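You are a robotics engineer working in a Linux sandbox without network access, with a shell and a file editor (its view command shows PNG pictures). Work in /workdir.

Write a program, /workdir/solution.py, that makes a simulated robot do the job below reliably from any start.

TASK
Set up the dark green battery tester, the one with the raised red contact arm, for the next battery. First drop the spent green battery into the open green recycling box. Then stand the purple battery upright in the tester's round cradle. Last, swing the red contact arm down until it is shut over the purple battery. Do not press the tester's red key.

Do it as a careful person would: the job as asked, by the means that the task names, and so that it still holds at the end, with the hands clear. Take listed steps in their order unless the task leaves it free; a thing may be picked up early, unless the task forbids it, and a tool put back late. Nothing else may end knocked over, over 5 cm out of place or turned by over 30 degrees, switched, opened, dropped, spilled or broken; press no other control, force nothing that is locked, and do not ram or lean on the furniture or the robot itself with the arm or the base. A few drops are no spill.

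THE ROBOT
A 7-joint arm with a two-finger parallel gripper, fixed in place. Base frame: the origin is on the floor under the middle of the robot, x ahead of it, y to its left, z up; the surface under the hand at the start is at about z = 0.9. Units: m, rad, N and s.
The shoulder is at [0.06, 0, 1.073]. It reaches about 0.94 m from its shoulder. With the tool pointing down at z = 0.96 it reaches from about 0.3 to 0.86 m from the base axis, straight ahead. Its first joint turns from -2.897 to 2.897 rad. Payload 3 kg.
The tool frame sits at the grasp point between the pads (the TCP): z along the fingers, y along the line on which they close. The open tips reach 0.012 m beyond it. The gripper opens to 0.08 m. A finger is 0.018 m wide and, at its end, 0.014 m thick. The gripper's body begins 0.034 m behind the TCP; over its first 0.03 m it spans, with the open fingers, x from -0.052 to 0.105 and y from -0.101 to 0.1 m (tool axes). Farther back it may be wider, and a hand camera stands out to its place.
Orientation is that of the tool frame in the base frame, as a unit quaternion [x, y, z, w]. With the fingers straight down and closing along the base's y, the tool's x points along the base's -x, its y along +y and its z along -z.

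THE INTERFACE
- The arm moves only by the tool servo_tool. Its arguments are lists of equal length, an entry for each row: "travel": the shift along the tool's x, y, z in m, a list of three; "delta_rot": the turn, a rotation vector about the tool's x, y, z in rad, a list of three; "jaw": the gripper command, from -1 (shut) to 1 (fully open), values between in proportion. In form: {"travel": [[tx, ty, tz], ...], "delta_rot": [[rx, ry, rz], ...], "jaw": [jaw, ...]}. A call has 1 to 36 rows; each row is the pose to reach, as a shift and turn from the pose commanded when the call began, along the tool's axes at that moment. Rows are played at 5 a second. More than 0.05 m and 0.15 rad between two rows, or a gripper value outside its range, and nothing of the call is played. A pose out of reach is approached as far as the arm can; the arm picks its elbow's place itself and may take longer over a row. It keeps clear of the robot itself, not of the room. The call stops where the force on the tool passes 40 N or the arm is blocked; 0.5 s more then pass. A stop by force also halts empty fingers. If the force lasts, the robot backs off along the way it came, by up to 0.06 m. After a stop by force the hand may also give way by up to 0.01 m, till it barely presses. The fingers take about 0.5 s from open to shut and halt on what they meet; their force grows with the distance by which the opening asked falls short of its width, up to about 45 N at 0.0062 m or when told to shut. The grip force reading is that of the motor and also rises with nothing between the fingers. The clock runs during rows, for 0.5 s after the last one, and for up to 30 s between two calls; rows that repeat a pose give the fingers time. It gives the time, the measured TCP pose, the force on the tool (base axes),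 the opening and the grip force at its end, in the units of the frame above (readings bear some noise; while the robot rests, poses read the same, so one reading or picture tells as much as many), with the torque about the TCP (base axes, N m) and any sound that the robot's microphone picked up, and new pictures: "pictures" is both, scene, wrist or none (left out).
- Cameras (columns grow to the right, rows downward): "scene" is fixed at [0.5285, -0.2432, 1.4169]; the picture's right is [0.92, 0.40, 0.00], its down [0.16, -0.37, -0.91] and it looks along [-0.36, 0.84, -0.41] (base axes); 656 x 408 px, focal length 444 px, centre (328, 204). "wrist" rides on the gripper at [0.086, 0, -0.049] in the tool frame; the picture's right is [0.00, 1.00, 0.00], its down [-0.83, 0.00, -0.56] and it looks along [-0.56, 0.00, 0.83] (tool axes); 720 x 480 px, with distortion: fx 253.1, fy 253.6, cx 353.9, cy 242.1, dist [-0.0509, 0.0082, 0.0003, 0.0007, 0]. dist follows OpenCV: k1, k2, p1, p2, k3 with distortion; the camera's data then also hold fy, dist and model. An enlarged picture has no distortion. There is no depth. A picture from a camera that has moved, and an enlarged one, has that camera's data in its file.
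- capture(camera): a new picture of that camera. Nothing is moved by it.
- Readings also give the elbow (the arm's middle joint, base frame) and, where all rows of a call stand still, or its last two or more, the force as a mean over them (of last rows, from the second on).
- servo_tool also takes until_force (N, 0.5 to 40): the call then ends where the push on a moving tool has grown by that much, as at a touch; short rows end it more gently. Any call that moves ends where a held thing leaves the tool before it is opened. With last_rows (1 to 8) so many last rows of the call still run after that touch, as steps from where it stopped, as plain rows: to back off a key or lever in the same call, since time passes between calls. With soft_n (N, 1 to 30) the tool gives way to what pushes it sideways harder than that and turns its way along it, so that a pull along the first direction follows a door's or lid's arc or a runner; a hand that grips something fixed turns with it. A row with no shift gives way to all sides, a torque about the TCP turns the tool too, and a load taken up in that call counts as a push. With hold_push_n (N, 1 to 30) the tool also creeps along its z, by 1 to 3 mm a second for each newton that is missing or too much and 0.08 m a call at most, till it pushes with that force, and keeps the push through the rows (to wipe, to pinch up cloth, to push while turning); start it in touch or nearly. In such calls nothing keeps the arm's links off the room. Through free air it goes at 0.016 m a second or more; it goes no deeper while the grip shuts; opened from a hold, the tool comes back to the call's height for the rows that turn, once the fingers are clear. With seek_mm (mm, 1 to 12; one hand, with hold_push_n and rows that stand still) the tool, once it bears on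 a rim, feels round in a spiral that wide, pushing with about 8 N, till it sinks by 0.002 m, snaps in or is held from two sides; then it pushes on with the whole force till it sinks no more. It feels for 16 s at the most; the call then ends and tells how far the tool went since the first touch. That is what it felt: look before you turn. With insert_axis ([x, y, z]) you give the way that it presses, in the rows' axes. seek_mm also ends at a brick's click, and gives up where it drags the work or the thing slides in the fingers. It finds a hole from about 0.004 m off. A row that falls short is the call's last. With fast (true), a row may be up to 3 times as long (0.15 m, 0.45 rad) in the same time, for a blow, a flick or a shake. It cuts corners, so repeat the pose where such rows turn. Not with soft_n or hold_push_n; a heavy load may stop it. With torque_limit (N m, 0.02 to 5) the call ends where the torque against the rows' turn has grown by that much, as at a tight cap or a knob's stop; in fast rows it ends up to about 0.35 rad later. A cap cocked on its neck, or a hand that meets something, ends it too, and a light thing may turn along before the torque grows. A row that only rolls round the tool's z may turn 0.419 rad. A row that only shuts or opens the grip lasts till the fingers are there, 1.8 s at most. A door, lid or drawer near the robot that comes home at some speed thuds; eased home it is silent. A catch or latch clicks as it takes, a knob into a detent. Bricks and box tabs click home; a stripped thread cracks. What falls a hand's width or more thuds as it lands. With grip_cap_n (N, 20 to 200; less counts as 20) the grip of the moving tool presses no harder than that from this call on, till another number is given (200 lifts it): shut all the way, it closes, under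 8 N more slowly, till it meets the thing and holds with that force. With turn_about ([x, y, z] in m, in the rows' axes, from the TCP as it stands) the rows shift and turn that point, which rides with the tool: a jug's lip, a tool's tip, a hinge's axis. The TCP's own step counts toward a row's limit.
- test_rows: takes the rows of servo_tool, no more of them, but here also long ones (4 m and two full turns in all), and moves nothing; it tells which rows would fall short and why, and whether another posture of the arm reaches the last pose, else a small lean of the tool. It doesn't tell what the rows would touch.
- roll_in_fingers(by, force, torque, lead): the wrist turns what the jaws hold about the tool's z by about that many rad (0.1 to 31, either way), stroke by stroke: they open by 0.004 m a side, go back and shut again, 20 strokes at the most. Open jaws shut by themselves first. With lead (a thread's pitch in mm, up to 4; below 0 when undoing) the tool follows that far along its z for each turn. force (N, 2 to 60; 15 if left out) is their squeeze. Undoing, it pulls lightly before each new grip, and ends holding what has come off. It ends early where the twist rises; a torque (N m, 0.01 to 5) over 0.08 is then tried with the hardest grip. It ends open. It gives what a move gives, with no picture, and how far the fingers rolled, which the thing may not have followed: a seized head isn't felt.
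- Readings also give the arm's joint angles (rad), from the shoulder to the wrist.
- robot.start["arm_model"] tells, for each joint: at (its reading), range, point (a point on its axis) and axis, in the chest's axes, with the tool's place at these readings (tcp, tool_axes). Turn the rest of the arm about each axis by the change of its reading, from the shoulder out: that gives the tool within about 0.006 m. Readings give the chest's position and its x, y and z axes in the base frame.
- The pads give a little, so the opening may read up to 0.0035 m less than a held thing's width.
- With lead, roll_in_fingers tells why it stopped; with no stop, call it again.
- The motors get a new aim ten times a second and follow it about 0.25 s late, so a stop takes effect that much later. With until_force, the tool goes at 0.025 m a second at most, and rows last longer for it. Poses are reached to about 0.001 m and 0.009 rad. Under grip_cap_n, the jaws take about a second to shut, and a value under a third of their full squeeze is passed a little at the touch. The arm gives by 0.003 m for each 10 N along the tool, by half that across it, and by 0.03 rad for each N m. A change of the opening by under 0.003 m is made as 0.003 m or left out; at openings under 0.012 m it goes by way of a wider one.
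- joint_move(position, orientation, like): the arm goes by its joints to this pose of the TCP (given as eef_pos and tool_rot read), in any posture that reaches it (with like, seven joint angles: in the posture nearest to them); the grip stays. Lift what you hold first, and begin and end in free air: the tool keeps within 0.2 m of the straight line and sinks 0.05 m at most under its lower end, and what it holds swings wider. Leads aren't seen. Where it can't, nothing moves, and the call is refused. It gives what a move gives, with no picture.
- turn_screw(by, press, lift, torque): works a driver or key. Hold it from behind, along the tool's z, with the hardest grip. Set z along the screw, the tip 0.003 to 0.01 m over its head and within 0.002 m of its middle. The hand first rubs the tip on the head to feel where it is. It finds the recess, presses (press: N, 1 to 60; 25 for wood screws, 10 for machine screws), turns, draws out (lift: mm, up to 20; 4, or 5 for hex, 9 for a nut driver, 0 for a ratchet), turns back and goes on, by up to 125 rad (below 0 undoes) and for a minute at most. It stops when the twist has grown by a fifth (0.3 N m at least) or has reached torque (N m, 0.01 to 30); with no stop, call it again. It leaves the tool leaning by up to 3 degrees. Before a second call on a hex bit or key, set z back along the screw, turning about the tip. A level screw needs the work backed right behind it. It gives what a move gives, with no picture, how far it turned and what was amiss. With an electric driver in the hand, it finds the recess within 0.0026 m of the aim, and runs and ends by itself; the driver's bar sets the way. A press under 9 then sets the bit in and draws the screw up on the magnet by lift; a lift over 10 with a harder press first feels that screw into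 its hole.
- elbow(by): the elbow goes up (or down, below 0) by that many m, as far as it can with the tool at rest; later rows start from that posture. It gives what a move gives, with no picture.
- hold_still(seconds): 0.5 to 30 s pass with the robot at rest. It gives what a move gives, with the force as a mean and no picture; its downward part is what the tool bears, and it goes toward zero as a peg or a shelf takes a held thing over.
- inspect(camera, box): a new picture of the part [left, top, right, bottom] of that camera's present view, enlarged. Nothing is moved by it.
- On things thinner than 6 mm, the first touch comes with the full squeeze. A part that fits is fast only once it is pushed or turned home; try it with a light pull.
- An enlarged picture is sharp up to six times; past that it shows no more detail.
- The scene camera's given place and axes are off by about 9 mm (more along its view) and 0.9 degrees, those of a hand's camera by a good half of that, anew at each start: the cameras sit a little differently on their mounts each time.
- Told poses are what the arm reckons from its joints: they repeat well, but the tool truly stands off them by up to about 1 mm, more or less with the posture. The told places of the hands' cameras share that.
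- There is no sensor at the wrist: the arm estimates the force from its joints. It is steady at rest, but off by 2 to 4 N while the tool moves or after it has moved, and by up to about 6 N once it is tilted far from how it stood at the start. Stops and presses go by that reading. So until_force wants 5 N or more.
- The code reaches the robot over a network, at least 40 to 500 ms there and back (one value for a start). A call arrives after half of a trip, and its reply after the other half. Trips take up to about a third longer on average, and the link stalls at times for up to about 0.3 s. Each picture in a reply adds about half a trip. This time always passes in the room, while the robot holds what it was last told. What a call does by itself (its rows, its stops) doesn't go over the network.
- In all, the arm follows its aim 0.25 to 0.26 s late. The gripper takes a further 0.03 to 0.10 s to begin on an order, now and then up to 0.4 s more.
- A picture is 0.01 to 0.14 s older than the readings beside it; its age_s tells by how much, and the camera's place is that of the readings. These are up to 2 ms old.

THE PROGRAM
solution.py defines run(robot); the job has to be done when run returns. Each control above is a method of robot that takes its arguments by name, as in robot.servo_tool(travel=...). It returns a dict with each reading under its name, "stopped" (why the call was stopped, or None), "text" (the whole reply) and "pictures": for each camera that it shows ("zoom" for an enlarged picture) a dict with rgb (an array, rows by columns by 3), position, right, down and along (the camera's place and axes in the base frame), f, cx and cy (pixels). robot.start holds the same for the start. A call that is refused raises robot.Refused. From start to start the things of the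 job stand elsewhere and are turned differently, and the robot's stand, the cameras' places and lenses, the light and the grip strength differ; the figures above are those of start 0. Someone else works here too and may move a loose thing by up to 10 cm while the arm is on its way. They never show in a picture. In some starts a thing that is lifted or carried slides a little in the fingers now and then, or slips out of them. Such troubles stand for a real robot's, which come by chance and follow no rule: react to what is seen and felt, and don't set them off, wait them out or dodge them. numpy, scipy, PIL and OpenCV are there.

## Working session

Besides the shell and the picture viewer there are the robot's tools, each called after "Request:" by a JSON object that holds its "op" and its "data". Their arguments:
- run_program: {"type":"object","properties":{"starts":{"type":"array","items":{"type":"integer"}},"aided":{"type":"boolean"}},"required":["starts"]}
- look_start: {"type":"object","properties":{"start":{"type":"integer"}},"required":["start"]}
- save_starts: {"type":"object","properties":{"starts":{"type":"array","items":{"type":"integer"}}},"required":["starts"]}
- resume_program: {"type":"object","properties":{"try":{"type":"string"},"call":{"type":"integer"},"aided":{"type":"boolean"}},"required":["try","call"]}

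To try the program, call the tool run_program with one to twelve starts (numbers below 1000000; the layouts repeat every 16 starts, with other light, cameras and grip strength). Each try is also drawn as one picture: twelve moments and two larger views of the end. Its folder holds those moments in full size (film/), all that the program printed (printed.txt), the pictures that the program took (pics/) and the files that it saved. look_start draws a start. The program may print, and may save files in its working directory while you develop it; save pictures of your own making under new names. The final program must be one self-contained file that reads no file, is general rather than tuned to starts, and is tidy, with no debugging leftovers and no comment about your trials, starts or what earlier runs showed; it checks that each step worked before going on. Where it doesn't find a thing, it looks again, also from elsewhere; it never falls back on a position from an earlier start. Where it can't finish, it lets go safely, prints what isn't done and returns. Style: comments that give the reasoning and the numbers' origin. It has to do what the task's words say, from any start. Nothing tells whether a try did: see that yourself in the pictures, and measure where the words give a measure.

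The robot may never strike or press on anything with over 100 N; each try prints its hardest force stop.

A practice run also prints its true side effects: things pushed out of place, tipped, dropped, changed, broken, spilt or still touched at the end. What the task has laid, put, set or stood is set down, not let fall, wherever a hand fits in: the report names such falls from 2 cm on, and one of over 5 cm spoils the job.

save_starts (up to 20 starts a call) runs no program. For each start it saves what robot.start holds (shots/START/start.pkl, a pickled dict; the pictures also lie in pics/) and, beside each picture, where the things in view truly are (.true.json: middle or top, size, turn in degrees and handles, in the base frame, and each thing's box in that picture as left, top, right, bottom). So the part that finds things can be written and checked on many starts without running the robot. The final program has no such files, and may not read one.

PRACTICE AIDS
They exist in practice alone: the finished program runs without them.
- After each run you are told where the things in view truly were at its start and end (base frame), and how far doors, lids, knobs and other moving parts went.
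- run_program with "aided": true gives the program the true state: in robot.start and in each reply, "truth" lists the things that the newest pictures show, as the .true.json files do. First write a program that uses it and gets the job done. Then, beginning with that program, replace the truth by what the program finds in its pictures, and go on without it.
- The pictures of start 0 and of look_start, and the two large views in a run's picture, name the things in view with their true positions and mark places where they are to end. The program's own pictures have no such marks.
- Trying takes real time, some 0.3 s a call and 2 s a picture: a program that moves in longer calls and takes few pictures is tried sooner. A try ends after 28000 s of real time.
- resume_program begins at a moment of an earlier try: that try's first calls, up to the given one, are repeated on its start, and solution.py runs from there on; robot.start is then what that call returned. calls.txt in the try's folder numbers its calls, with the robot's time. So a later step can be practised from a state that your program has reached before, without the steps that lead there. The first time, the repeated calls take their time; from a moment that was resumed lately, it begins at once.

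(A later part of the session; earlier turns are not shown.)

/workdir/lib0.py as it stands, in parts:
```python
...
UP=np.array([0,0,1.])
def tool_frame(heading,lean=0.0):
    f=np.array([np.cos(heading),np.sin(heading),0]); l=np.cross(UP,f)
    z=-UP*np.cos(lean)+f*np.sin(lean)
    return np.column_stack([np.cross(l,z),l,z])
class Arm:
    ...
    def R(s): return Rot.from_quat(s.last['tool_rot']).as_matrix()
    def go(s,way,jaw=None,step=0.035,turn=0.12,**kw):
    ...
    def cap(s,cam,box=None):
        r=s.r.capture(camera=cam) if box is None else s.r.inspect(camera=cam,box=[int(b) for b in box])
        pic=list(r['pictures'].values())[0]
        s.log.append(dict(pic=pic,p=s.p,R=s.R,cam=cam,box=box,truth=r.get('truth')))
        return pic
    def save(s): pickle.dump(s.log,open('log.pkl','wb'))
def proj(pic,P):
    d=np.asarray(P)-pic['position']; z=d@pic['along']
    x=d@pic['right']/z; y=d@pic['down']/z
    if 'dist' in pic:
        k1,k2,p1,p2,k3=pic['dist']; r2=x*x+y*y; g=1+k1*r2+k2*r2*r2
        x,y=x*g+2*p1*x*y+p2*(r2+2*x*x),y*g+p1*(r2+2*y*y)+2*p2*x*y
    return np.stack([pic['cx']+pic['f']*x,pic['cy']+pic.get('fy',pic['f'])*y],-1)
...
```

View /workdir/v/a.png

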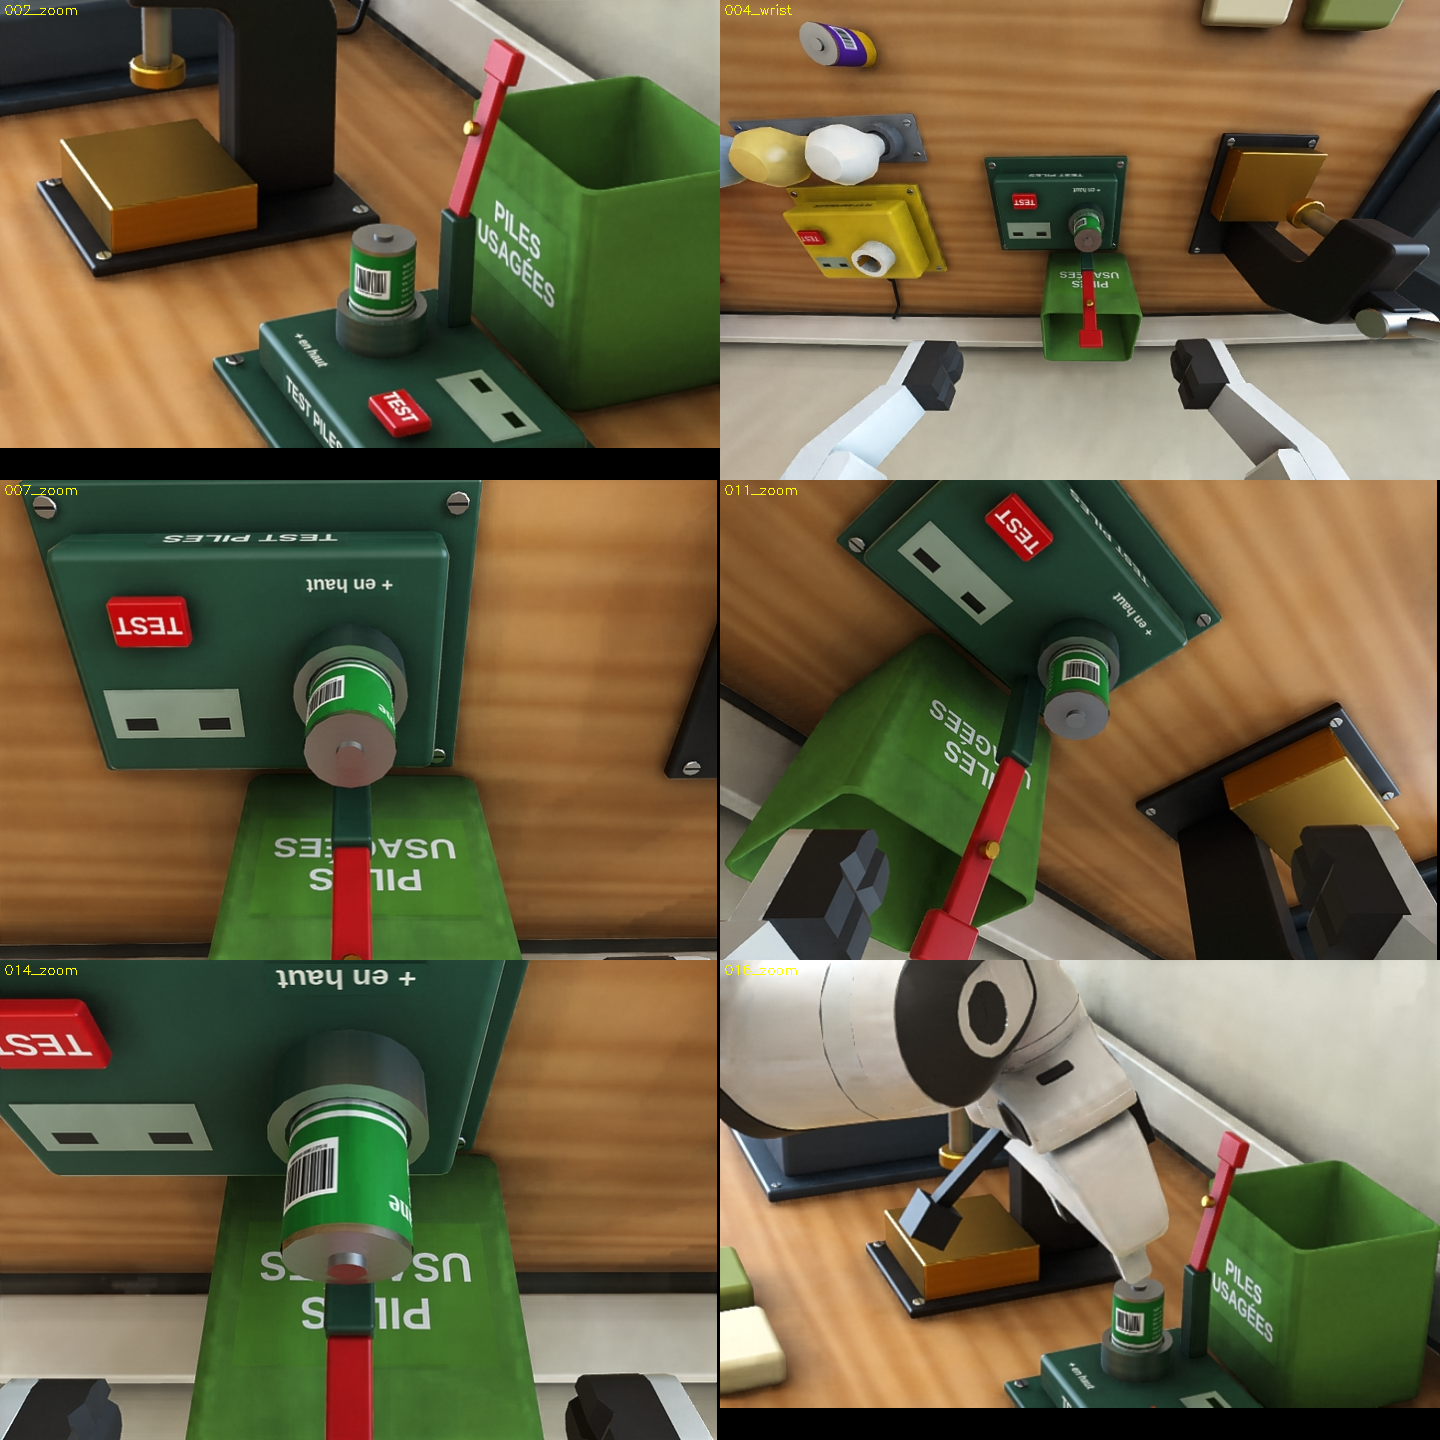

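```bash
cd /workdir; cat > ov.py <<'E'
import pickle,json,numpy as np,cv2
from lib0 import *
def frame(s):
    for c in ['scene','wrist']:
        for t in json.load(open(f'shots/{s}/pics/000_{c}.true.json'))['things']:
            if t['name']=='battery cradle':
                h=np.radians(t['yaw']+90); c=np.array(t['top'])*[1,1,0]
                u=np.array([np.cos(h),np.sin(h),0]); v=np.cross(UP,u)
                return c,np.column_stack([u,v,UP])
def box_edges(lo,hi):
    E=[]
    for ax in range(3):
        o=[a for a in range(3) if a!=ax]
        for i in (0,1):
            for j in (0,1):
                p=np.zeros(3); p[o[0]]=(lo,hi)[i][o[0]]; p[o[1]]=(lo,hi)[j][o[1]]
                q=p.copy(); p[ax]=lo[ax]; q[ax]=hi[ax]; E.append((p,q))
    return E
if __name__=='__main__':
    B=[((0.04,-1.0,1.475),(0.25,0.9,1.5)),((0.18,-0.04,1.36),(0.2,0.7,1.38)),((0.25,-1,0.9),(0.25,0.9,0.96)),((-0.34,-1,0.9),(-0.34,0.9,0.9)),
       ((0.07,-0.16,1.40),(0.25,-0.13,1.475)),((-0.12,0.18,0.9),(0.05,0.30,1.13)),((-0.17,0.22,1.24),(-0.09,0.26,1.33)),
       ((-0.13,-0.45,0.9),(-0.07,-0.23,1.01)),((-0.04,-0.43,0.9),(0.10,-0.25,0.975)),((-0.27,-0.61,0.9),(-0.05,-0.51,1.012))]
    ims=[]
    for s in [11,14,3,5,13,7]:
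        pic=pickle.load(open(f'shots/{s}/start.pkl','rb'))['pictures']['scene']; c,R=frame(s)
        im=pic['rgb'][:,:,::-1].copy()
        for lo,hi in B:
            for p,q in box_edges(lo,hi):
                P=(p+np.linspace(0,1,40)[:,None]*(q-p))@R.T+c
                ok=(P-pic['position'])@pic['along']>0.1
                if ok.sum()>1: cv2.polylines(im,[(proj(pic,P[ok])*16).astype(np.int32)],False,(255,255,0),1,cv2.LINE_AA,4)
        ims.append(im)
    cv2.imwrite('v/a.png',np.vstack([np.hstack(ims[i:i+2]) for i in (0,2,4)]))
E
python3 ov.py
```

```text
(no output)
```

View /workdir/v/a.png

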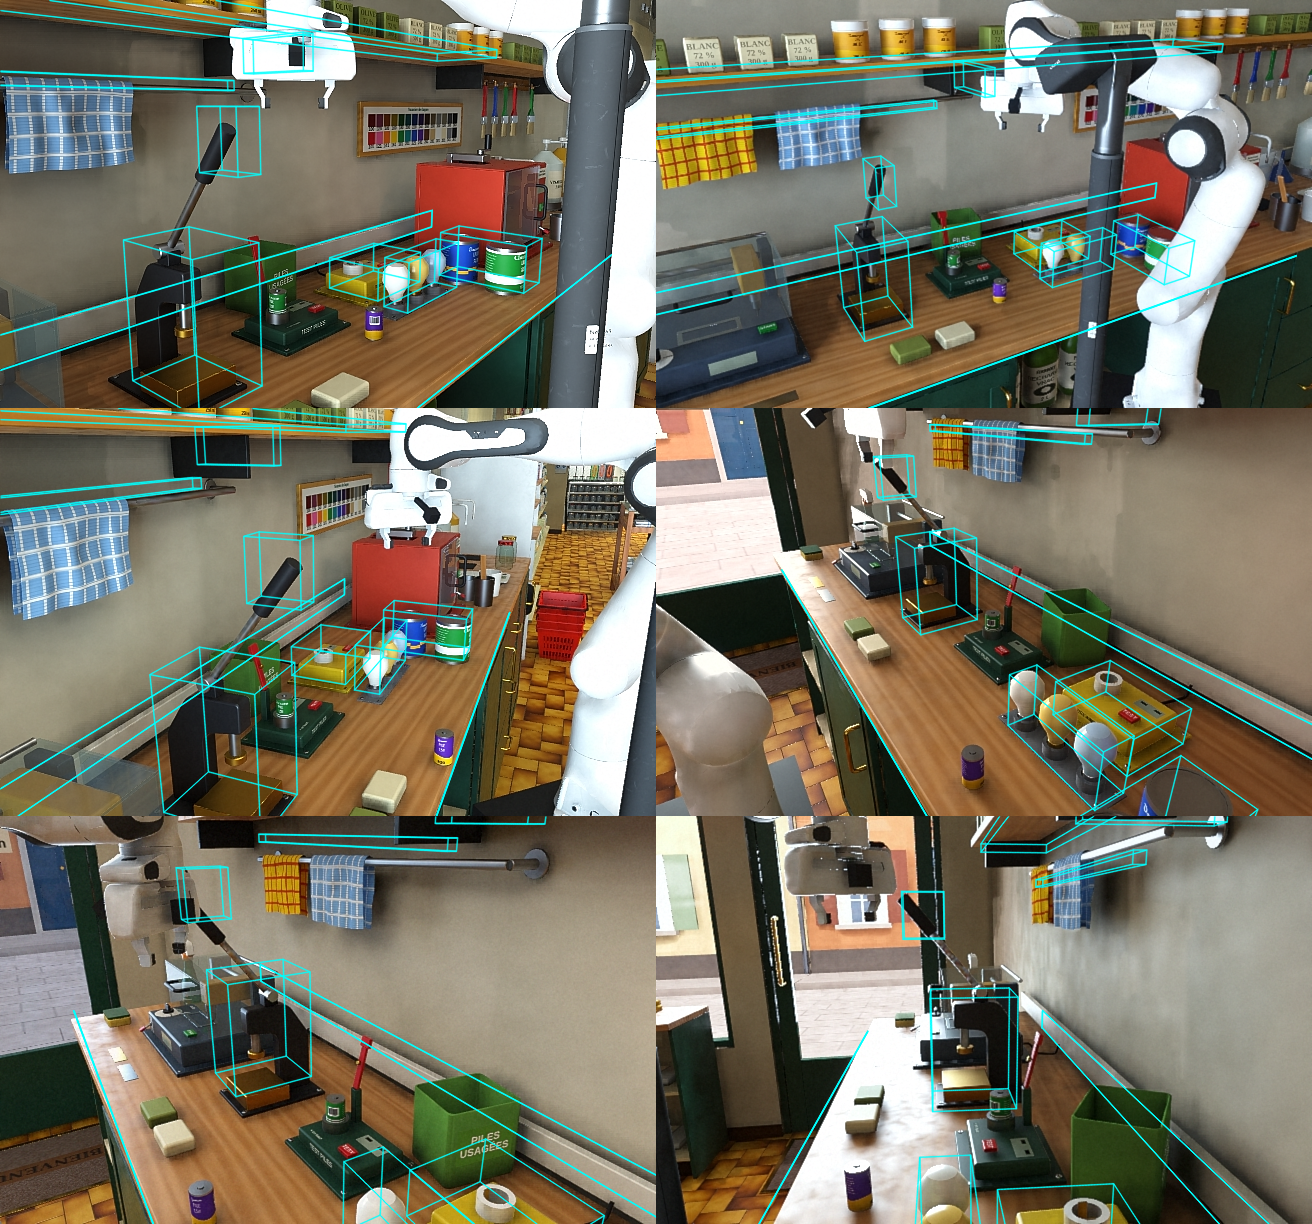

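```bash
cd /workdir; cat > rect.py <<'E'
from ov import *
L=pickle.load(open('runs/002_start0/log.pkl','rb')); c,R=frame(0)
def rect(pic,org,a,b,n,m,res=0.0004):
    g=org+np.arange(n)[None,:,None]*res*np.array(a)+np.arange(m)[:,None,None]*res*np.array(b)
    q=proj(pic,g@R.T+c).astype(np.float32)
    im=cv2.remap(pic['rgb'][:,:,::-1],q[...,0],q[...,1],cv2.INTER_CUBIC)
    for k in range(0,n,50):
        cv2.line(im,(k,0),(k,m),(255,255,0),1) if 0 else None
        cv2.putText(im,'%d'%round(1000*((org+k*res*np.array(a))@np.abs(a))),(k,12),0,0.35,(0,255,255),1)
        for j in range(0,m,50): cv2.drawMarker(im,(k,j),(255,255,0),0,7)
    for k in range(50,m,50): cv2.putText(im,'%d'%round(1000*((org+k*res*np.array(b))@np.abs(b))),(0,k),0,0.35,(0,255,255),1)
    return im
top=lambda i,z:rect(L[i]['pic'],np.array([0.08,0.08,z]),(0,-1,0),(-1,0,0),550,450)
side=lambda i:rect(L[i]['pic'],np.array([-0.08,-0.006,1.12]),(1,0,0),(0,0,-1),550,450)
cv2.imwrite('v/a.png',np.vstack([np.hstack([top(3,0.935),top(3,0.904)]),np.hstack([top(5,0.935),side(1)])]))
E
python3 rect.py
```

```text
(no output)
```

View /workdir/v/a.png

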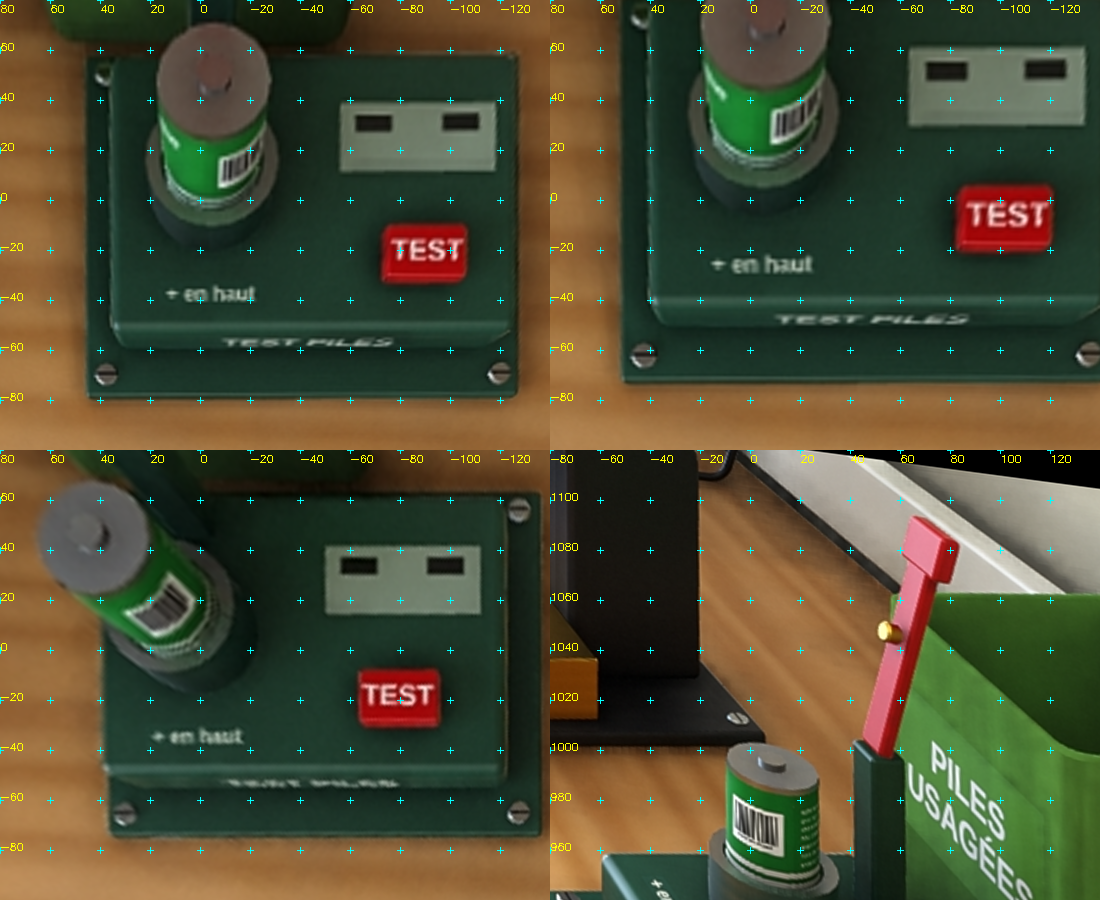

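```bash
cd /workdir; cat > aided1.py <<'E'
def run(robot):
    a=Arm(robot)
    try: job(a,robot)
    finally: a.save()
def job(a,robot):
    T=robot.start['truth']
    cr=[t for t in T if t['name']=='battery cradle'][0]
    h=np.radians(cr['yaw']+90); c=np.array(cr['top'])*[1,1,0]
    u=np.array([np.cos(h),np.sin(h),0]); v=np.cross(UP,u)
    W=lambda a_,b,z:c+u*a_+v*b+UP*z
    B=lambda p:np.array([(np.array(p)-c)@u,(np.array(p)-c)@v,p[2]])
    def snap(tag,cam='wrist'):
        a.cap(cam); a.log[-1].update(tag=tag,frame=(c,h),width=a.last['width']); T=a.log[-1]['truth']
        print('SNAP',tag,[(t['name'][-7:],np.round(B(t['centre']),4).tolist(),t.get('tilt',t.get('now'))) for t in T if t['name'] in('battery','battery recycling box','battery tester contact arm')])
        return T
    LEAN=0.35; G=tool_frame(h,LEAN)
    p=B(a.p); a.go([(W(p[0],min(p[1],0.0),p[2]),None),(W(-0.15,-0.08,1.22),tool_frame(h))])
    T=snap('over')
    a.go([(W(-0.05,-0.09,1.13),tool_frame(h+0.7))]); snap('calA')
    a.go([(W(-0.05,0.0,1.13),tool_frame(h-0.7))]); snap('calB')
    a.go([(W(-0.07,-0.03,1.08),G)]); T=snap('calC')
    box=[t for t in T if t['name']=='battery recycling box'][0]
    g=W(0,0,0.981)
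    a.go([(g-0.05*G[:,2],G)]); snap('calD')
    a.go([(g,G)],step=0.015); snap('at_green')
    a.go([(g,G)],jaw=-1); snap('grip_green')
    a.go([(g+UP*0.035,G)],step=0.01); snap('lift_green')
    b=B(box['centre'])
    D=tool_frame(h,0.2)
    a.go([(W(-0.03,0,1.06),G),(W(-0.03,-0.07,1.11),D),(W(0.06,min(b[1],-0.07),1.11),D)]); T=snap('near_box')
    b=B([t for t in T if t['name']=='battery recycling box'][0]['centre'])
    a.go([(W(b[0]-0.01,min(b[1],-0.07),1.11),D),(W(b[0]-0.01,b[1],1.11),D)]); snap('over_box'); snap('over_box','scene')
    if b[1]<-0.13: a.go([(W(b[0]-0.01,b[1],1.04),D)]); snap('in_box')
    a.go([(a.p,D)],jaw=1); snap('dropped')
    a.go([(W(b[0]-0.01,b[1],1.11),D)]); snap('dropped2')
    a.go([(W(-0.05,min(b[1],0),1.12),D),(W(-0.17,-0.17,1.17),tool_frame(h))]); T=snap('search')
    def purple(T):
        bs=[t for t in T if t['name']=='battery' and B(t['centre'])[0]<0.03]
        return np.array(bs[0]['centre']) if bs else None
    pp=purple(T)
    if pp is None: pp=purple(robot.start['truth'])
    rad=np.arctan2(pp[1],pp[0]-0.06); r=np.hypot(pp[1],pp[0]-0.06)
    hp=h
    if r<0.4: hp=rad+1.3
    if B(pp)[0]>-0.15 and B(pp)[1]<-0.16: hp=h-1.2
    P=tool_frame(hp,LEAN)
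    for k in range(3):
        g=np.array([pp[0],pp[1],0.946])
        a.go([(g-0.05*P[:,2]+UP*0.1*(k==0),P),(g-0.05*P[:,2]+UP*0.02,P)]); T=snap('pre_purple')
        p2=purple(T)
        if np.linalg.norm(p2-pp)<0.003: break
        pp=p2
    a.go([(g-0.05*P[:,2],P),(g,P)],step=0.015); snap('at_purple')
    a.go([(g,P)],jaw=-1); snap('grip_purple')
    a.go([(g+UP*0.03,P)],step=0.01); snap('lift_purple')
    a.go([(g+UP*0.14,P),(W(-0.05,0,1.07),G),(W(0,0,1.012),G)]); snap('over_cradle'); snap('over_cradle','scene')
    a.go([(W(0,0,0.977),G)],step=0.004,until_force=7); snap('seated')
    a.go([(a.p,G)],jaw=1); snap('released')
    a.go([(a.p-0.05*G[:,2],G)],step=0.02); snap('loaded')
    V=tool_frame(h,0.0)
    a.go([(W(-0.01,-0.04,1.10),V),(W(0.092,-0.04,1.10),V)],jaw=-1)
    def tip(phi,r=0.078,t=0.005):
        phi=np.radians(phi)
        return W(0.043-r*np.cos(phi)+t*np.sin(phi)+0.009,0,1.004+r*np.sin(phi)+t*np.cos(phi)+0.012)
    a.go([(W(0.095,0,1.09),V)]); snap('behind'); snap('behind','scene')
    for lo,hi in [(110,85),(80,60),(55,30),(25,10)]:
        a.go([(tip(f),V) for f in range(lo,hi-1,-5)]); snap('swing%d'%hi)
    a.go([(tip(-4),V)],step=0.002,until_force=15); snap('pressed'); snap('pressed','scene')
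    a.go([(a.p+UP*0.04,V),(W(-0.07,-0.03,1.08),G)],jaw=-1); a.go([(a.p,G)],jaw=1); snap('end')
E
cat lib0.py aided1.py | sed "s/s.last\['text'\].replace('\\\\n',' | ')/[s.last[k] for k in ('clock','eef_pos','wrist_force','width','grip_force','stopped')],[l for l in s.last['text'].split('\\\\n') if l.split(':')[0] not in ('clock','eef_pos','tool_rot','wrist_force','ft_torque','width','grip_force','joint angles','elbow','chest position','chest axes') and not l.startswith('joints allow')]/" > solution.py; grep -n "GO" solution.py
```

```text
28:            print('GO',np.round(part[-1][0],4),[s.last[k] for k in ('clock','eef_pos','wrist_force','width','grip_force','stopped')],[l for l in s.last['text'].split('\n') if l.split(':')[0] not in ('clock','eef_pos','tool_rot','wrist_force','ft_torque','width','grip_force','joint angles','elbow','chest position','chest axes') and not l.startswith('joints allow')])
```

Request:
{"op": "run_program", "data": {"starts": [0], "aided": true}}

```text
start 0: the program ran to its end; ended at 62 s after 62 calls; force stops 0; side effects: none; picture: runs/003_start0/film.png
truly, at the start (base frame, m): battery middle [0.267, 0.536, 0.965], turned -135.0 degrees; battery recycling box middle [0.361, 0.636, 0.965], turned -47.0 degrees; battery middle [0.307, 0.218, 0.93], turned 119.0 degrees; battery cradle top [0.267, 0.536, 0.935], turned -45.0 degrees; battery tester contact arm middle [0.307, 0.576, 1.052], turned to 105.0 degrees (shut 0.0, open 105.0); soap press lever middle [0.042, 0.65, 1.217], turned to -0.0 degrees (shut 0.0, open 55.0); soap press ram middle [0.069, 0.677, 1.051], slid to 0.0 (shut 0.0, open 0.037); battery test key middle [0.304, 0.46, 0.942], slid to -0.0 (shut 0.0, open 0.003); soap press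 punch middle [0.069, 0.677, 1.001], slid to -0.0 (shut 0.0, open 0.01); soap bar middle [-0.013, 0.477, 0.913], turned -45.0 degrees; light bulb middle [0.38, 0.281, 0.956], turned -135.0 degrees; duster middle [0.207, 0.867, 1.309], its own corners [[0.125, 0.938, 1.238], [0.271, 0.789, 1.242], [0.284, 0.801, 1.24], [0.139, 0.95, 1.242]], 13% lying open; soap bar middle [-0.091, 0.555, 0.913], turned -45.0 degrees
truly, at the end (base frame, m): battery recycling box middle [0.358, 0.632, 0.965], turned -46.0 degrees; battery middle [0.266, 0.536, 0.965], turned 48.0 degrees; battery cradle top [0.267, 0.536, 0.935], turned -45.0 degrees; battery tester contact arm middle [0.262, 0.531, 1.006], turned to 2.8 degrees (shut 0.0, open 105.0); battery test key middle [0.304, 0.46, 0.942], slid to -0.0 (shut 0.0, open 0.003); light bulb middle [0.38, 0.283, 0.956], turned -136.0 degrees; soap press ram middle [0.069, 0.677, 1.051], slid to 0.0 (shut 0.0, open 0.037); soap press punch middle [0.069, 0.677, 1.001], slid to -0.0 (shut 0.0, open 0.01); soap bar middle [-0.013, 0.477, 0.913], turned -45.0 degrees; soap press lever middle [0.042, 0.65, 1.217], turned to -0.0 degrees (shut 0.0, open 55.0); light bulb middle [0.438, 0.225, 0.956], turned -134.0 degrees; soap bar middle [-0.091, 0.555, 0.913], turned -45.0 degrees; bulb test key middle [0.55, 0.274, 0.957], slid to -0.0 (shut 0.0, open 0.003); light bulb middle [0.494, 0.168, 0.956], turned -135.0 degrees
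truly, parts that move: battery tester contact arm turns from 0 (shut) to 105 (open) degrees: 105 at the start, 1.1 to 105 on the way, 2.8 at the end; soap press lever turns from 0 (shut) to 55 (open) degrees: -0 at the start, -0 to -0 on the way, -0 at the end; soap press ram slides from 0 (shut) to 37 (open) mm: 0 at the start, 0 to 0 on the way, 0 at the end; battery test key slides from 0 (shut) to 3 (open) mm: -0 at the start, -0 to -0 on the way, -0 at the end; soap press punch slides from 0 (shut) to 10 (open) mm: -0 at the start, -0 to -0 on the way, -0 at the end; bulb test key slides from 0 (shut) to 3 (open) mm: -0 at the start, -0 to -0 on the way, -0 at the end
.8, 0.5, -0.6], 0.08, 0.0, None] []
SNAP released [('ing box', [0.1322, 0.0035, 0.965], 0), ('battery', [0.0, 0.0, 0.965], 0), ('act arm', [0.0566, -0.0, 1.052], 105.0)]
GO [0.2546 0.5242 1.0289] [45.1, [0.2551, 0.5242, 1.0289], [1.4, 1.1, 0.1], 0.08, 0.1, None] []
SNAP loaded [('ing box', [0.1322, 0.0035, 0.965], 0), ('battery', [0.0, 0.0, 0.965], 0), ('act arm', [0.0566, -0.0, 1.052], 105.0)]
GO [0.3603 0.5728 1.1   ] [47.1, [0.3605, 0.5726, 1.1002], [0.4, 0.2, -0.9], 0.0, 34.6, None] []
GO [0.3342 0.6032 1.09  ] [48.1, [0.3336, 0.6037, 1.0903], [1.2, 1.2, -0.2], 0.0, 34.2, None] []
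SNAP behind [('ing box', [0.1322, 0.0035, 0.965], 0), ('battery', [0.0, 0.0, 0.965], 0), ('act arm', [0.0566, -0.0, 1.052], 105.0)]
SNAP behind [('ing box', [0.1322, 0.0035, 0.965], 0), ('battery', [0.0, 0.0, 0.965], 0), ('act arm', [0.0566, -0.0, 1.052], 105.0)]
GO [0.3025 0.5715 1.0941] [50.3, [0.3027, 0.5712, 1.0934], [1.1, 0.2, -2.0], 0.0, 34.6, None] []
SNAP swing85 [('ing box', [0.1322, 0.0035, 0.965], 0), ('battery', [0.0, 0.0, 0.965], 0), ('act arm', [0.0389, -0.0007, 1.053], 85.0)]
GO [0.2793 0.5483 1.086 ] [52.1, [0.279, 0.5482, 1.0868], [1.4, 0.0, -0.8], 0.0, 34.3, None] []
SNAP swing60 [('ing box', [0.1322, 0.0035, 0.965], 0), ('battery', [-0.0007, 0.0007, 0.965], 0), ('act arm', [-0.0071, -0.0, 1.005], 1.4)]
GO [0.2578 0.5268 1.0593] [54.1, [0.2587, 0.5263, 1.0592], [-0.5, -0.4, 0.3], 0.0, 34.8, None] []
SNAP swing30 [('ing box', [0.1322, 0.0035, 0.965], 0), ('battery', [-0.0007, 0.0007, 0.965], 0), ('act arm', [-0.0071, -0.0, 1.005], 1.4)]
GO [0.2501 0.5191 1.0345] [55.7, [0.2493, 0.519, 1.0349], [1.4, 0.7, 0.1], 0.0, 34.6, None] []
SNAP swing10 [('ing box', [0.1322, 0.0035, 0.965], 0), ('battery', [-0.0007, 0.0007, 0.965], 0), ('act arm', [-0.0071, -0.0, 1.005], 1.4)]
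GO [0.2485 0.5175 1.0155] [58.5, [0.2488, 0.518, 1.0218], [0.2, -2.3, 13.5], 0.0, 34.9, None] []
SNAP pressed [('ing box', [0.1322, 0.0035, 0.965], 0), ('battery', [-0.0007, 0.0007, 0.965], 0), ('act arm', [-0.0071, -0.0, 1.004], 1.1)]
SNAP pressed [('ing box', [0.1322, 0.0035, 0.965], 0), ('battery', [-0.0007, 0.0007, 0.965], 0), ('act arm', [-0.0071, -0.0, 1.004], 1.1)]
GO [0.2387 0.4653 1.08  ] [60.5, [0.2383, 0.4644, 1.0732], [0.3, 0.7, -0.9], 0.0, 35.4, None] []
GO [0.2383 0.4644 1.0732] [61.9, [0.2385, 0.4649, 1.0735], [0.5, 1.0, -1.1], 0.0795, 0.1, None] []
SNAP end [('ing box', [0.1322, 0.0035, 0.965], 0), ('battery', [-0.0007, 0.0007, 0.965], 0), ('act arm', [-0.0071, -0.0, 1.006], 2.8)]
```

```bash
cd /workdir; cut -c1-190 runs/003_start0/printed.txt | head -52; cat > sheet.py <<'E'
import sys,pickle,cv2,numpy as np
run,cols,w=sys.argv[1],int(sys.argv[2]),int(sys.argv[3]); h=w*2//3; tags=sys.argv[4:]
L=pickle.load(open(run+'/log.pkl','rb')); ims=[]
for i,e in enumerate(L):
    if tags and e.get('tag') not in tags and str(i) not in tags: continue
    im=e['pic']['rgb'][:,:,::-1]; s=min(w/im.shape[1],h/im.shape[0]); im=cv2.resize(im,None,fx=s,fy=s,interpolation=cv2.INTER_AREA)
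    c=np.zeros((h,w,3),np.uint8); c[:im.shape[0],:im.shape[1]]=im[:h,:w]; cv2.putText(c,f"{i} {e.get('tag')}",(4,14),0,0.5,(0,255,255),1); ims.append(c)
while len(ims)%cols: ims.append(ims[0]*0)
cv2.imwrite('v/a.png',np.vstack([np.hstack(ims[i:i+cols]) for i in range(0,len(ims),cols)]))
E
python3 sheet.py runs/003_start0 3 480 calD grip_green over_box dropped search pre_purple grip_purple over_cradle pressed end
```

```text
GO [0.2175 0.3734 1.22  ] [2.2, [0.2177, 0.3728, 1.2198], [0.5, -0.2, -0.1], 0.08, 0.1, None] []
SNAP over [('battery', [0.0, 0.0, 0.965], 0), ('ing box', [0.1372, 0.0042, 0.965], 0), ('battery', [-0.1966, -0.2531, 0.93], 0), ('act arm', [0.0566, -0.0, 1.052], 105.0)]
GO [0.2953 0.437  1.13  ] [4.2, [0.2958, 0.4366, 1.1305], [0.3, 0.3, 1.3], 0.08, 0.1, None] []
SNAP calA [('battery', [0.0, 0.0, 0.965], 0), ('ing box', [0.1372, 0.0042, 0.965], 0), ('battery', [-0.1966, -0.2531, 0.93], 0), ('act arm', [0.0566, -0.0, 1.052], 105.0)]
GO [0.2316 0.5006 1.13  ] [7.4, [0.2322, 0.5012, 1.1301], [0.5, 0.3, -0.6], 0.08, 0.0, None] []
SNAP calB [('battery', [0.0, 0.0, 0.965], 0), ('ing box', [0.1372, 0.0042, 0.965], 0), ('battery', [-0.1966, -0.2531, 0.93], 0), ('act arm', [0.0566, -0.0, 1.052], 105.0)]
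GO [0.2387 0.4653 1.08  ] [9.6, [0.2381, 0.4651, 1.0803], [1.1, 1.2, -1.7], 0.08, 0.0, None] []
SNAP calC [('battery', [0.0, 0.0, 0.965], 0), ('ing box', [0.1372, 0.0042, 0.965], 0), ('battery', [-0.1966, -0.2531, 0.93], 0), ('act arm', [0.0566, -0.0, 1.052], 105.0)]
GO [0.2549 0.5239 1.028 ] [11.0, [0.2557, 0.5243, 1.028], [1.4, 2.9, -0.1], 0.08, 0.0, None] []
SNAP calD [('battery', [0.0, 0.0, 0.965], 0), ('ing box', [0.1372, 0.0042, 0.965], 0), ('battery', [-0.1966, -0.2531, 0.93], 0), ('act arm', [0.0566, -0.0, 1.052], 105.0)]
GO [0.267 0.536 0.981] [12.7, [0.2676, 0.5353, 0.9802], [0.6, 1.8, -0.3], 0.08, 0.1, None] []
SNAP at_green [('battery', [0.0, 0.0, 0.965], 0), ('ing box', [0.1372, 0.0042, 0.965], 0), ('battery', [-0.1966, -0.2531, 0.93], 0), ('act arm', [0.0566, -0.0, 1.052], 105.0)]
GO [0.267 0.536 0.981] [14.2, [0.2663, 0.5359, 0.9805], [1.0, 1.8, -0.4], 0.033, 45.3, None] []
SNAP grip_green [('battery', [0.0, 0.0, 0.965], 0), ('ing box', [0.1372, 0.0042, 0.965], 0), ('battery', [-0.1966, -0.2531, 0.93], 0), ('act arm', [0.0566, -0.0, 1.052], 105.0)]
GO [0.267 0.536 1.016] [15.8, [0.2673, 0.5359, 1.0168], [0.1, 2.0, -2.2], 0.033, 45.4, None] []
SNAP lift_green [('battery', [0.0007, -0.0007, 1.001], 0), ('ing box', [0.1372, 0.0042, 0.965], 0), ('battery', [-0.1966, -0.2531, 0.93], 0), ('act arm', [0.0566, -0.0, 1.052], 105.0)]
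GO [0.3589 0.5289 1.11  ] [18.2, [0.3589, 0.5287, 1.1106], [-0.6, 0.7, -1.6], 0.033, 45.3, None] []
SNAP near_box [('battery', [0.0573, -0.07, 1.094], 8), ('ing box', [0.1372, 0.0042, 0.965], 0), ('battery', [-0.1966, -0.2531, 0.93], 0), ('act arm', [0.0566, -0.0, 1.052], 105.0)]
GO [0.3539 0.6289 1.11  ] [20.0, [0.3536, 0.6287, 1.1093], [0.9, -0.7, -1.7], 0.033, 45.4, None] []
SNAP over_box [('battery', [0.1245, 0.0042, 1.094], 8), ('ing box', [0.1372, 0.0042, 0.965], 0), ('battery', [-0.1966, -0.2531, 0.93], 0), ('act arm', [0.0566, -0.0, 1.052], 105.0)]
SNAP over_box [('battery', [0.1245, 0.0042, 1.094], 8), ('ing box', [0.1372, 0.0042, 0.965], 0), ('battery', [-0.1966, -0.2531, 0.93], 0), ('act arm', [0.0566, -0.0, 1.052], 105.0)]
GO [0.3536 0.6287 1.1093] [21.7, [0.3537, 0.6285, 1.1094], [0.8, -0.7, -0.4], 0.08, 0.1, None] ['heard: thud']
SNAP dropped [('battery', [0.0983, 0.0035, 0.934], 0), ('ing box', [0.1322, 0.0035, 0.965], 0), ('battery', [-0.1966, -0.2531, 0.93], 0), ('act arm', [0.0566, -0.0, 1.052], 105.0)]
GO [0.3539 0.6289 1.11  ] [22.7, [0.3538, 0.6289, 1.1102], [0.7, -0.4, -0.4], 0.08, 0.1, None] []
SNAP dropped2 [('battery', [0.0983, 0.0035, 0.934], 0), ('ing box', [0.1322, 0.0035, 0.965], 0), ('battery', [-0.1966, -0.2531, 0.93], 0), ('act arm', [0.0566, -0.0, 1.052], 105.0)]
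GO [0.267  0.2956 1.17  ] [26.1, [0.2663, 0.2962, 1.169], [0.3, 1.8, -1.1], 0.08, 0.1, None] []
SNAP search [('battery', [0.0983, 0.0035, 0.934], 0), ('ing box', [0.1322, 0.0035, 0.965], 0), ('battery', [-0.1966, -0.2531, 0.93], 0), ('act arm', [0.0566, -0.0, 1.052], 105.0)]
GO [0.3145 0.2026 1.013 ] [29.7, [0.3138, 0.2025, 1.013], [0.7, -0.3, -0.1], 0.08, 0.0, None] []
SNAP pre_purple [('battery', [0.0983, 0.0035, 0.934], 0), ('ing box', [0.1322, 0.0035, 0.965], 0), ('battery', [-0.1966, -0.2531, 0.93], 0), ('act arm', [0.0566, -0.0, 1.052], 105.0)]
GO [0.307 0.218 0.946] [31.7, [0.3062, 0.2177, 0.9457], [1.0, 0.1, 0.0], 0.08, 0.0, None] []
SNAP at_purple [('battery', [0.0983, 0.0035, 0.934], 0), ('ing box', [0.1322, 0.0035, 0.965], 0), ('battery', [-0.1966, -0.2531, 0.93], 0), ('act arm', [0.0566, -0.0, 1.052], 105.0)]
GO [0.307 0.218 0.946] [33.3, [0.3074, 0.2178, 0.9469], [1.1, 0.6, 0.1], 0.033, 44.1, None] []
SNAP grip_purple [('battery', [0.0983, 0.0035, 0.934], 0), ('ing box', [0.1322, 0.0035, 0.965], 0), ('battery', [-0.1973, -0.2539, 0.93], 0), ('act arm', [0.0566, -0.0, 1.052], 105.0)]
GO [0.307 0.218 0.976] [34.7, [0.3069, 0.2182, 0.9755], [0.7, -0.3, -1.4], 0.033, 45.2, None] []
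SNAP lift_purple [('battery', [0.0983, 0.0035, 0.934], 0), ('ing box', [0.1322, 0.0035, 0.965], 0), ('battery', [-0.1966, -0.2531, 0.959], 0), ('act arm', [0.0566, -0.0, 1.052], 105.0)]
GO [0.267 0.536 1.012] [39.1, [0.268, 0.5355, 1.0135], [0.2, 0.2, -1.7], 0.033, 45.2, None] []
SNAP over_cradle [('battery', [0.0983, 0.0035, 0.934], 0), ('ing box', [0.1322, 0.0035, 0.965], 0), ('battery', [0.0007, -0.0007, 0.997], 1), ('act arm', [0.0566, -0.0, 1.052], 105.0)]
SNAP over_cradle [('ing box', [0.1322, 0.0035, 0.965], 0), ('battery', [0.0007, -0.0007, 0.997], 1), ('act arm', [0.0566, -0.0, 1.052], 105.0)]
GO [0.267 0.536 0.977] [42.1, [0.2666, 0.5364, 0.9819], [0.7, 0.5, 0.6], 0.033, 44.3, "stopped in row 10: the force on the tool changed by as much as was asked; the commanded pose now lies o
SNAP seated [('ing box', [0.1322, 0.0035, 0.965], 0), ('battery', [0.0, 0.0, 0.965], 0), ('act arm', [0.0566, -0.0, 1.052], 105.0)]
GO [0.2666 0.5364 0.9819] [43.6, [0.2667, 0.5363, 0.9819], [0.8, 0.5, -0.6], 0.08, 0.0, None] []
SNAP released [('ing box', [0.1322, 0.0035, 0.965], 0), ('battery', [0.0, 0.0, 0.965], 0), ('act arm', [0.0566, -0.0, 1.052], 105.0)]
GO [0.2546 0.5242 1.0289] [45.1, [0.2551, 0.5242, 1.0289], [1.4, 1.1, 0.1], 0.08, 0.1, None] []
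SNAP loaded [('ing box', [0.1322, 0.0035, 0.965], 0), ('battery', [0.0, 0.0, 0.965], 0), ('act arm', [0.0566, -0.0, 1.052], 105.0)]
GO [0.3603 0.5728 1.1   ] [47.1, [0.3605, 0.5726, 1.1002], [0.4, 0.2, -0.9], 0.0, 34.6, None] []
GO [0.3342 0.6032 1.09  ] [48.1, [0.3336, 0.6037, 1.0903], [1.2, 1.2, -0.2], 0.0, 34.2, None] []
SNAP behind [('ing box', [0.1322, 0.0035, 0.965], 0), ('battery', [0.0, 0.0, 0.965], 0), ('act arm', [0.0566, -0.0, 1.052], 105.0)]
SNAP behind [('ing box', [0.1322, 0.0035, 0.965], 0), ('battery', [0.0, 0.0, 0.965], 0), ('act arm', [0.0566, -0.0, 1.052], 105.0)]
GO [0.3025 0.5715 1.0941] [50.3, [0.3027, 0.5712, 1.0934], [1.1, 0.2, -2.0], 0.0, 34.6, None] []
SNAP swing85 [('ing box', [0.1322, 0.0035, 0.965], 0), ('battery', [0.0, 0.0, 0.965], 0), ('act arm', [0.0389, -0.0007, 1.053], 85.0)]
GO [0.2793 0.5483 1.086 ] [52.1, [0.279, 0.5482, 1.0868], [1.4, 0.0, -0.8], 0.0, 34.3, None] []
SNAP swing60 [('ing box', [0.1322, 0.0035, 0.965], 0), ('battery', [-0.0007, 0.0007, 0.965], 0), ('act arm', [-0.0071, -0.0, 1.005], 1.4)]
```

View /workdir/v/a.png

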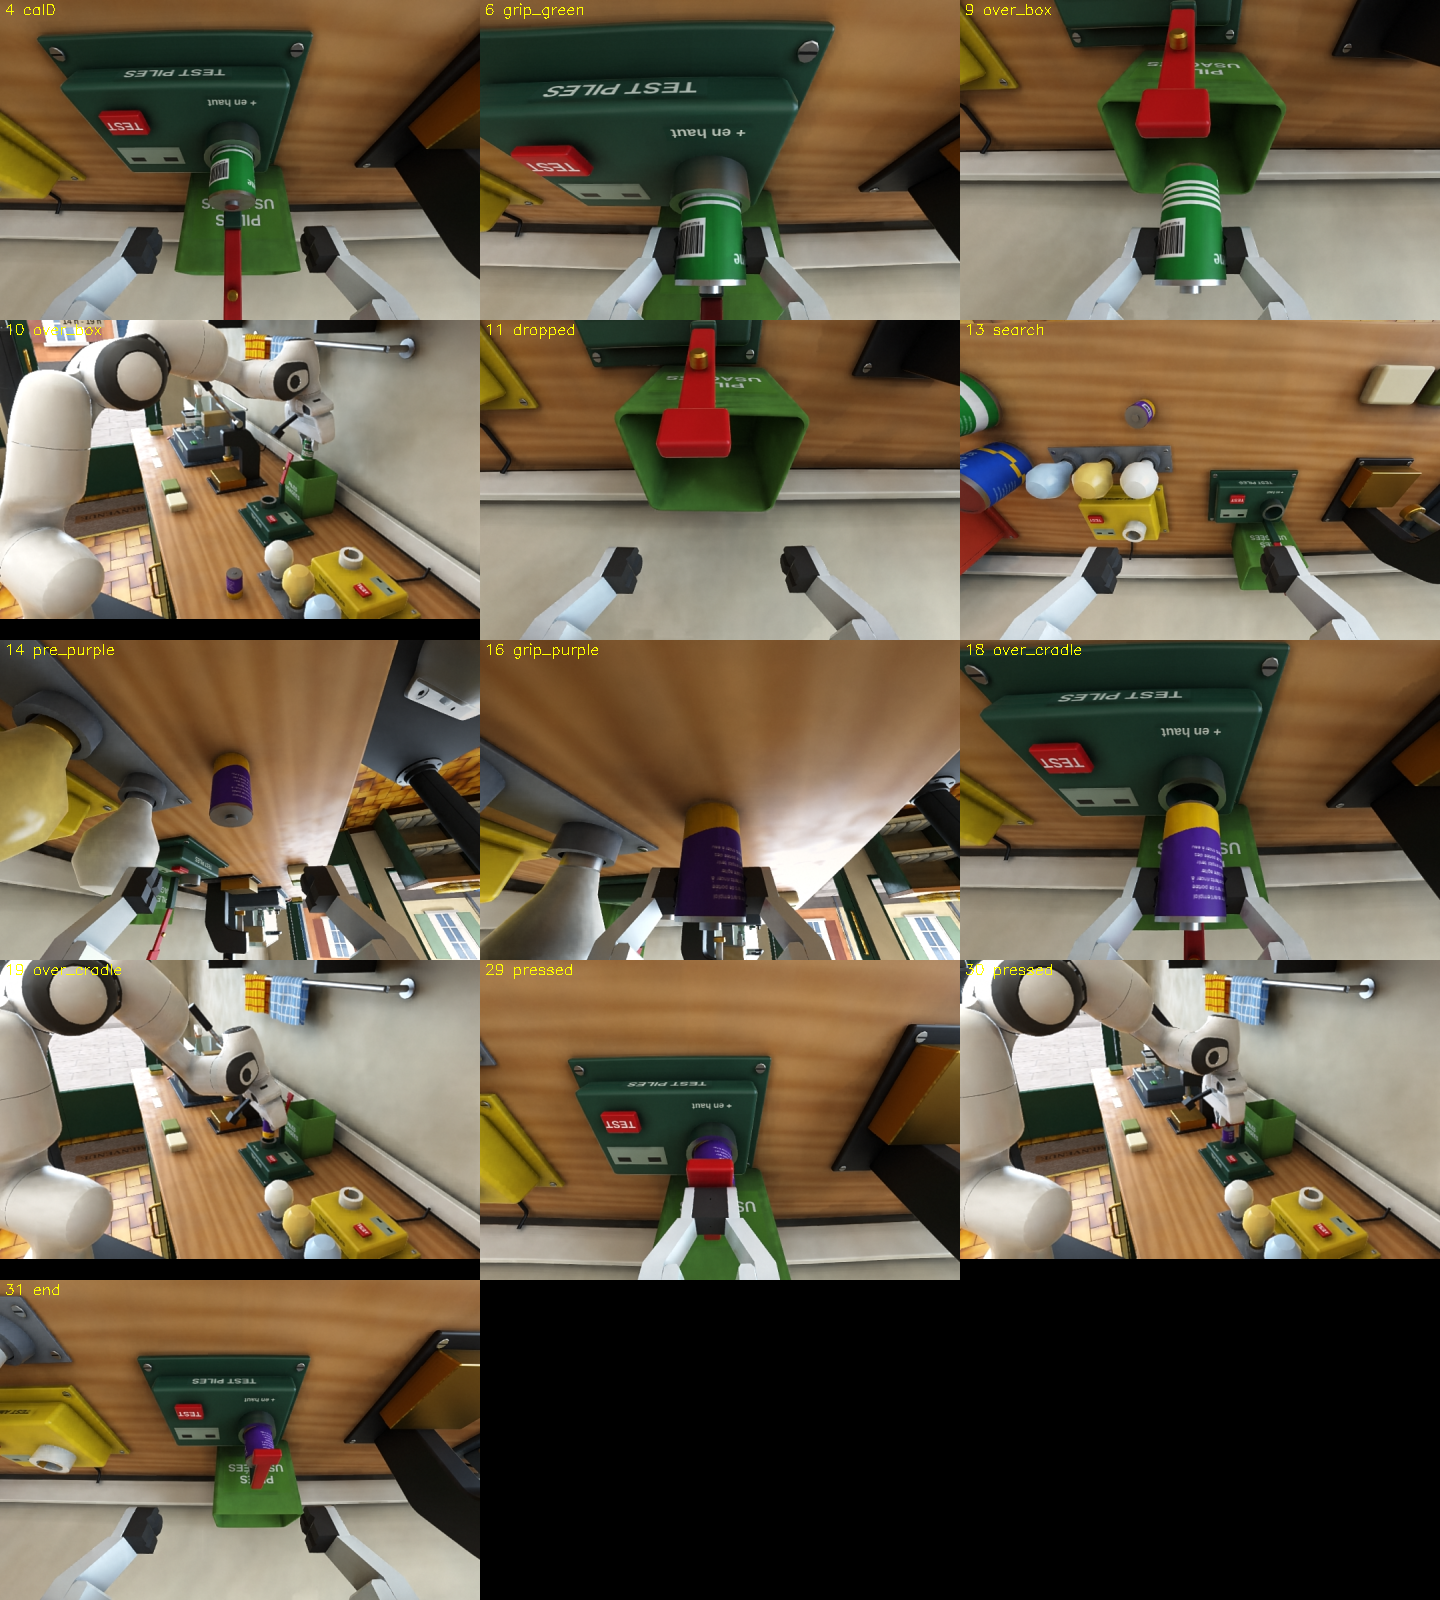

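```bash
cd /workdir; grep -a "stopped in" runs/003_start0/printed.txt; python3 - <<'E'
import re
s=open('aided1.py').read()
i=s.index("    V=tool_frame(h,0.0)")
s=s[:i]+'''    V=tool_frame(h,0.15)
    def pad(phi,r=0.08):
        phi=np.radians(phi)
        return W(0.043-r*np.cos(phi),0,1.004+r*np.sin(phi))
    a.go([(W(-0.01,0,1.09),V),(W(0.03,0,1.10),V)]); snap('arm_up')
    a.go([(pad(105),V)],jaw=0.2); snap('at_arm')
    a.go([(pad(105),V)],jaw=-1,grip_cap_n=20); snap('pinch'); 
    for lo,hi in [(100,60),(55,10)]:
        a.go([(pad(f),V) for f in range(lo,hi-1,-5)]); snap('swing%d'%hi)
    a.go([(pad(f),V) for f in range(8,-5,-2)],until_force=8); snap('pressed')
    a.go([(a.p,V)],jaw=0.2); snap('let_go')
    a.go([(a.p+UP*0.04,V),(W(-0.07,-0.03,1.08),G)],jaw=1); snap('end')
    a.go([(W(-0.03,-0.03,1.06),tool_frame(h+0.9,0.2))]); snap('end2')
'''
s=s.replace("if r<0.4: hp=rad+1.3","if r<0.4: hp=rad-0.9").replace("hp=h-1.2","hp=h-0.9")
open('aided1.py','w').write(s)
l=open('solution.py').read(); l=l[:l.index('def run(robot)')]
open('lib0.py','w').write(l)
open('solution.py','w').write(l+s)
E
```

```text
GO [0.267 0.536 0.977] [42.1, [0.2666, 0.5364, 0.9819], [0.7, 0.5, 0.6], 0.033, 44.3, "stopped in row 10: the force on the tool changed by as much as was asked; the commanded pose now lies on the row's line, as far along as the tool got"] ["stopped in row 10: the force on the tool changed by as much as was asked; the commanded pose now lies on the row's line, as far along as the tool got"]
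```

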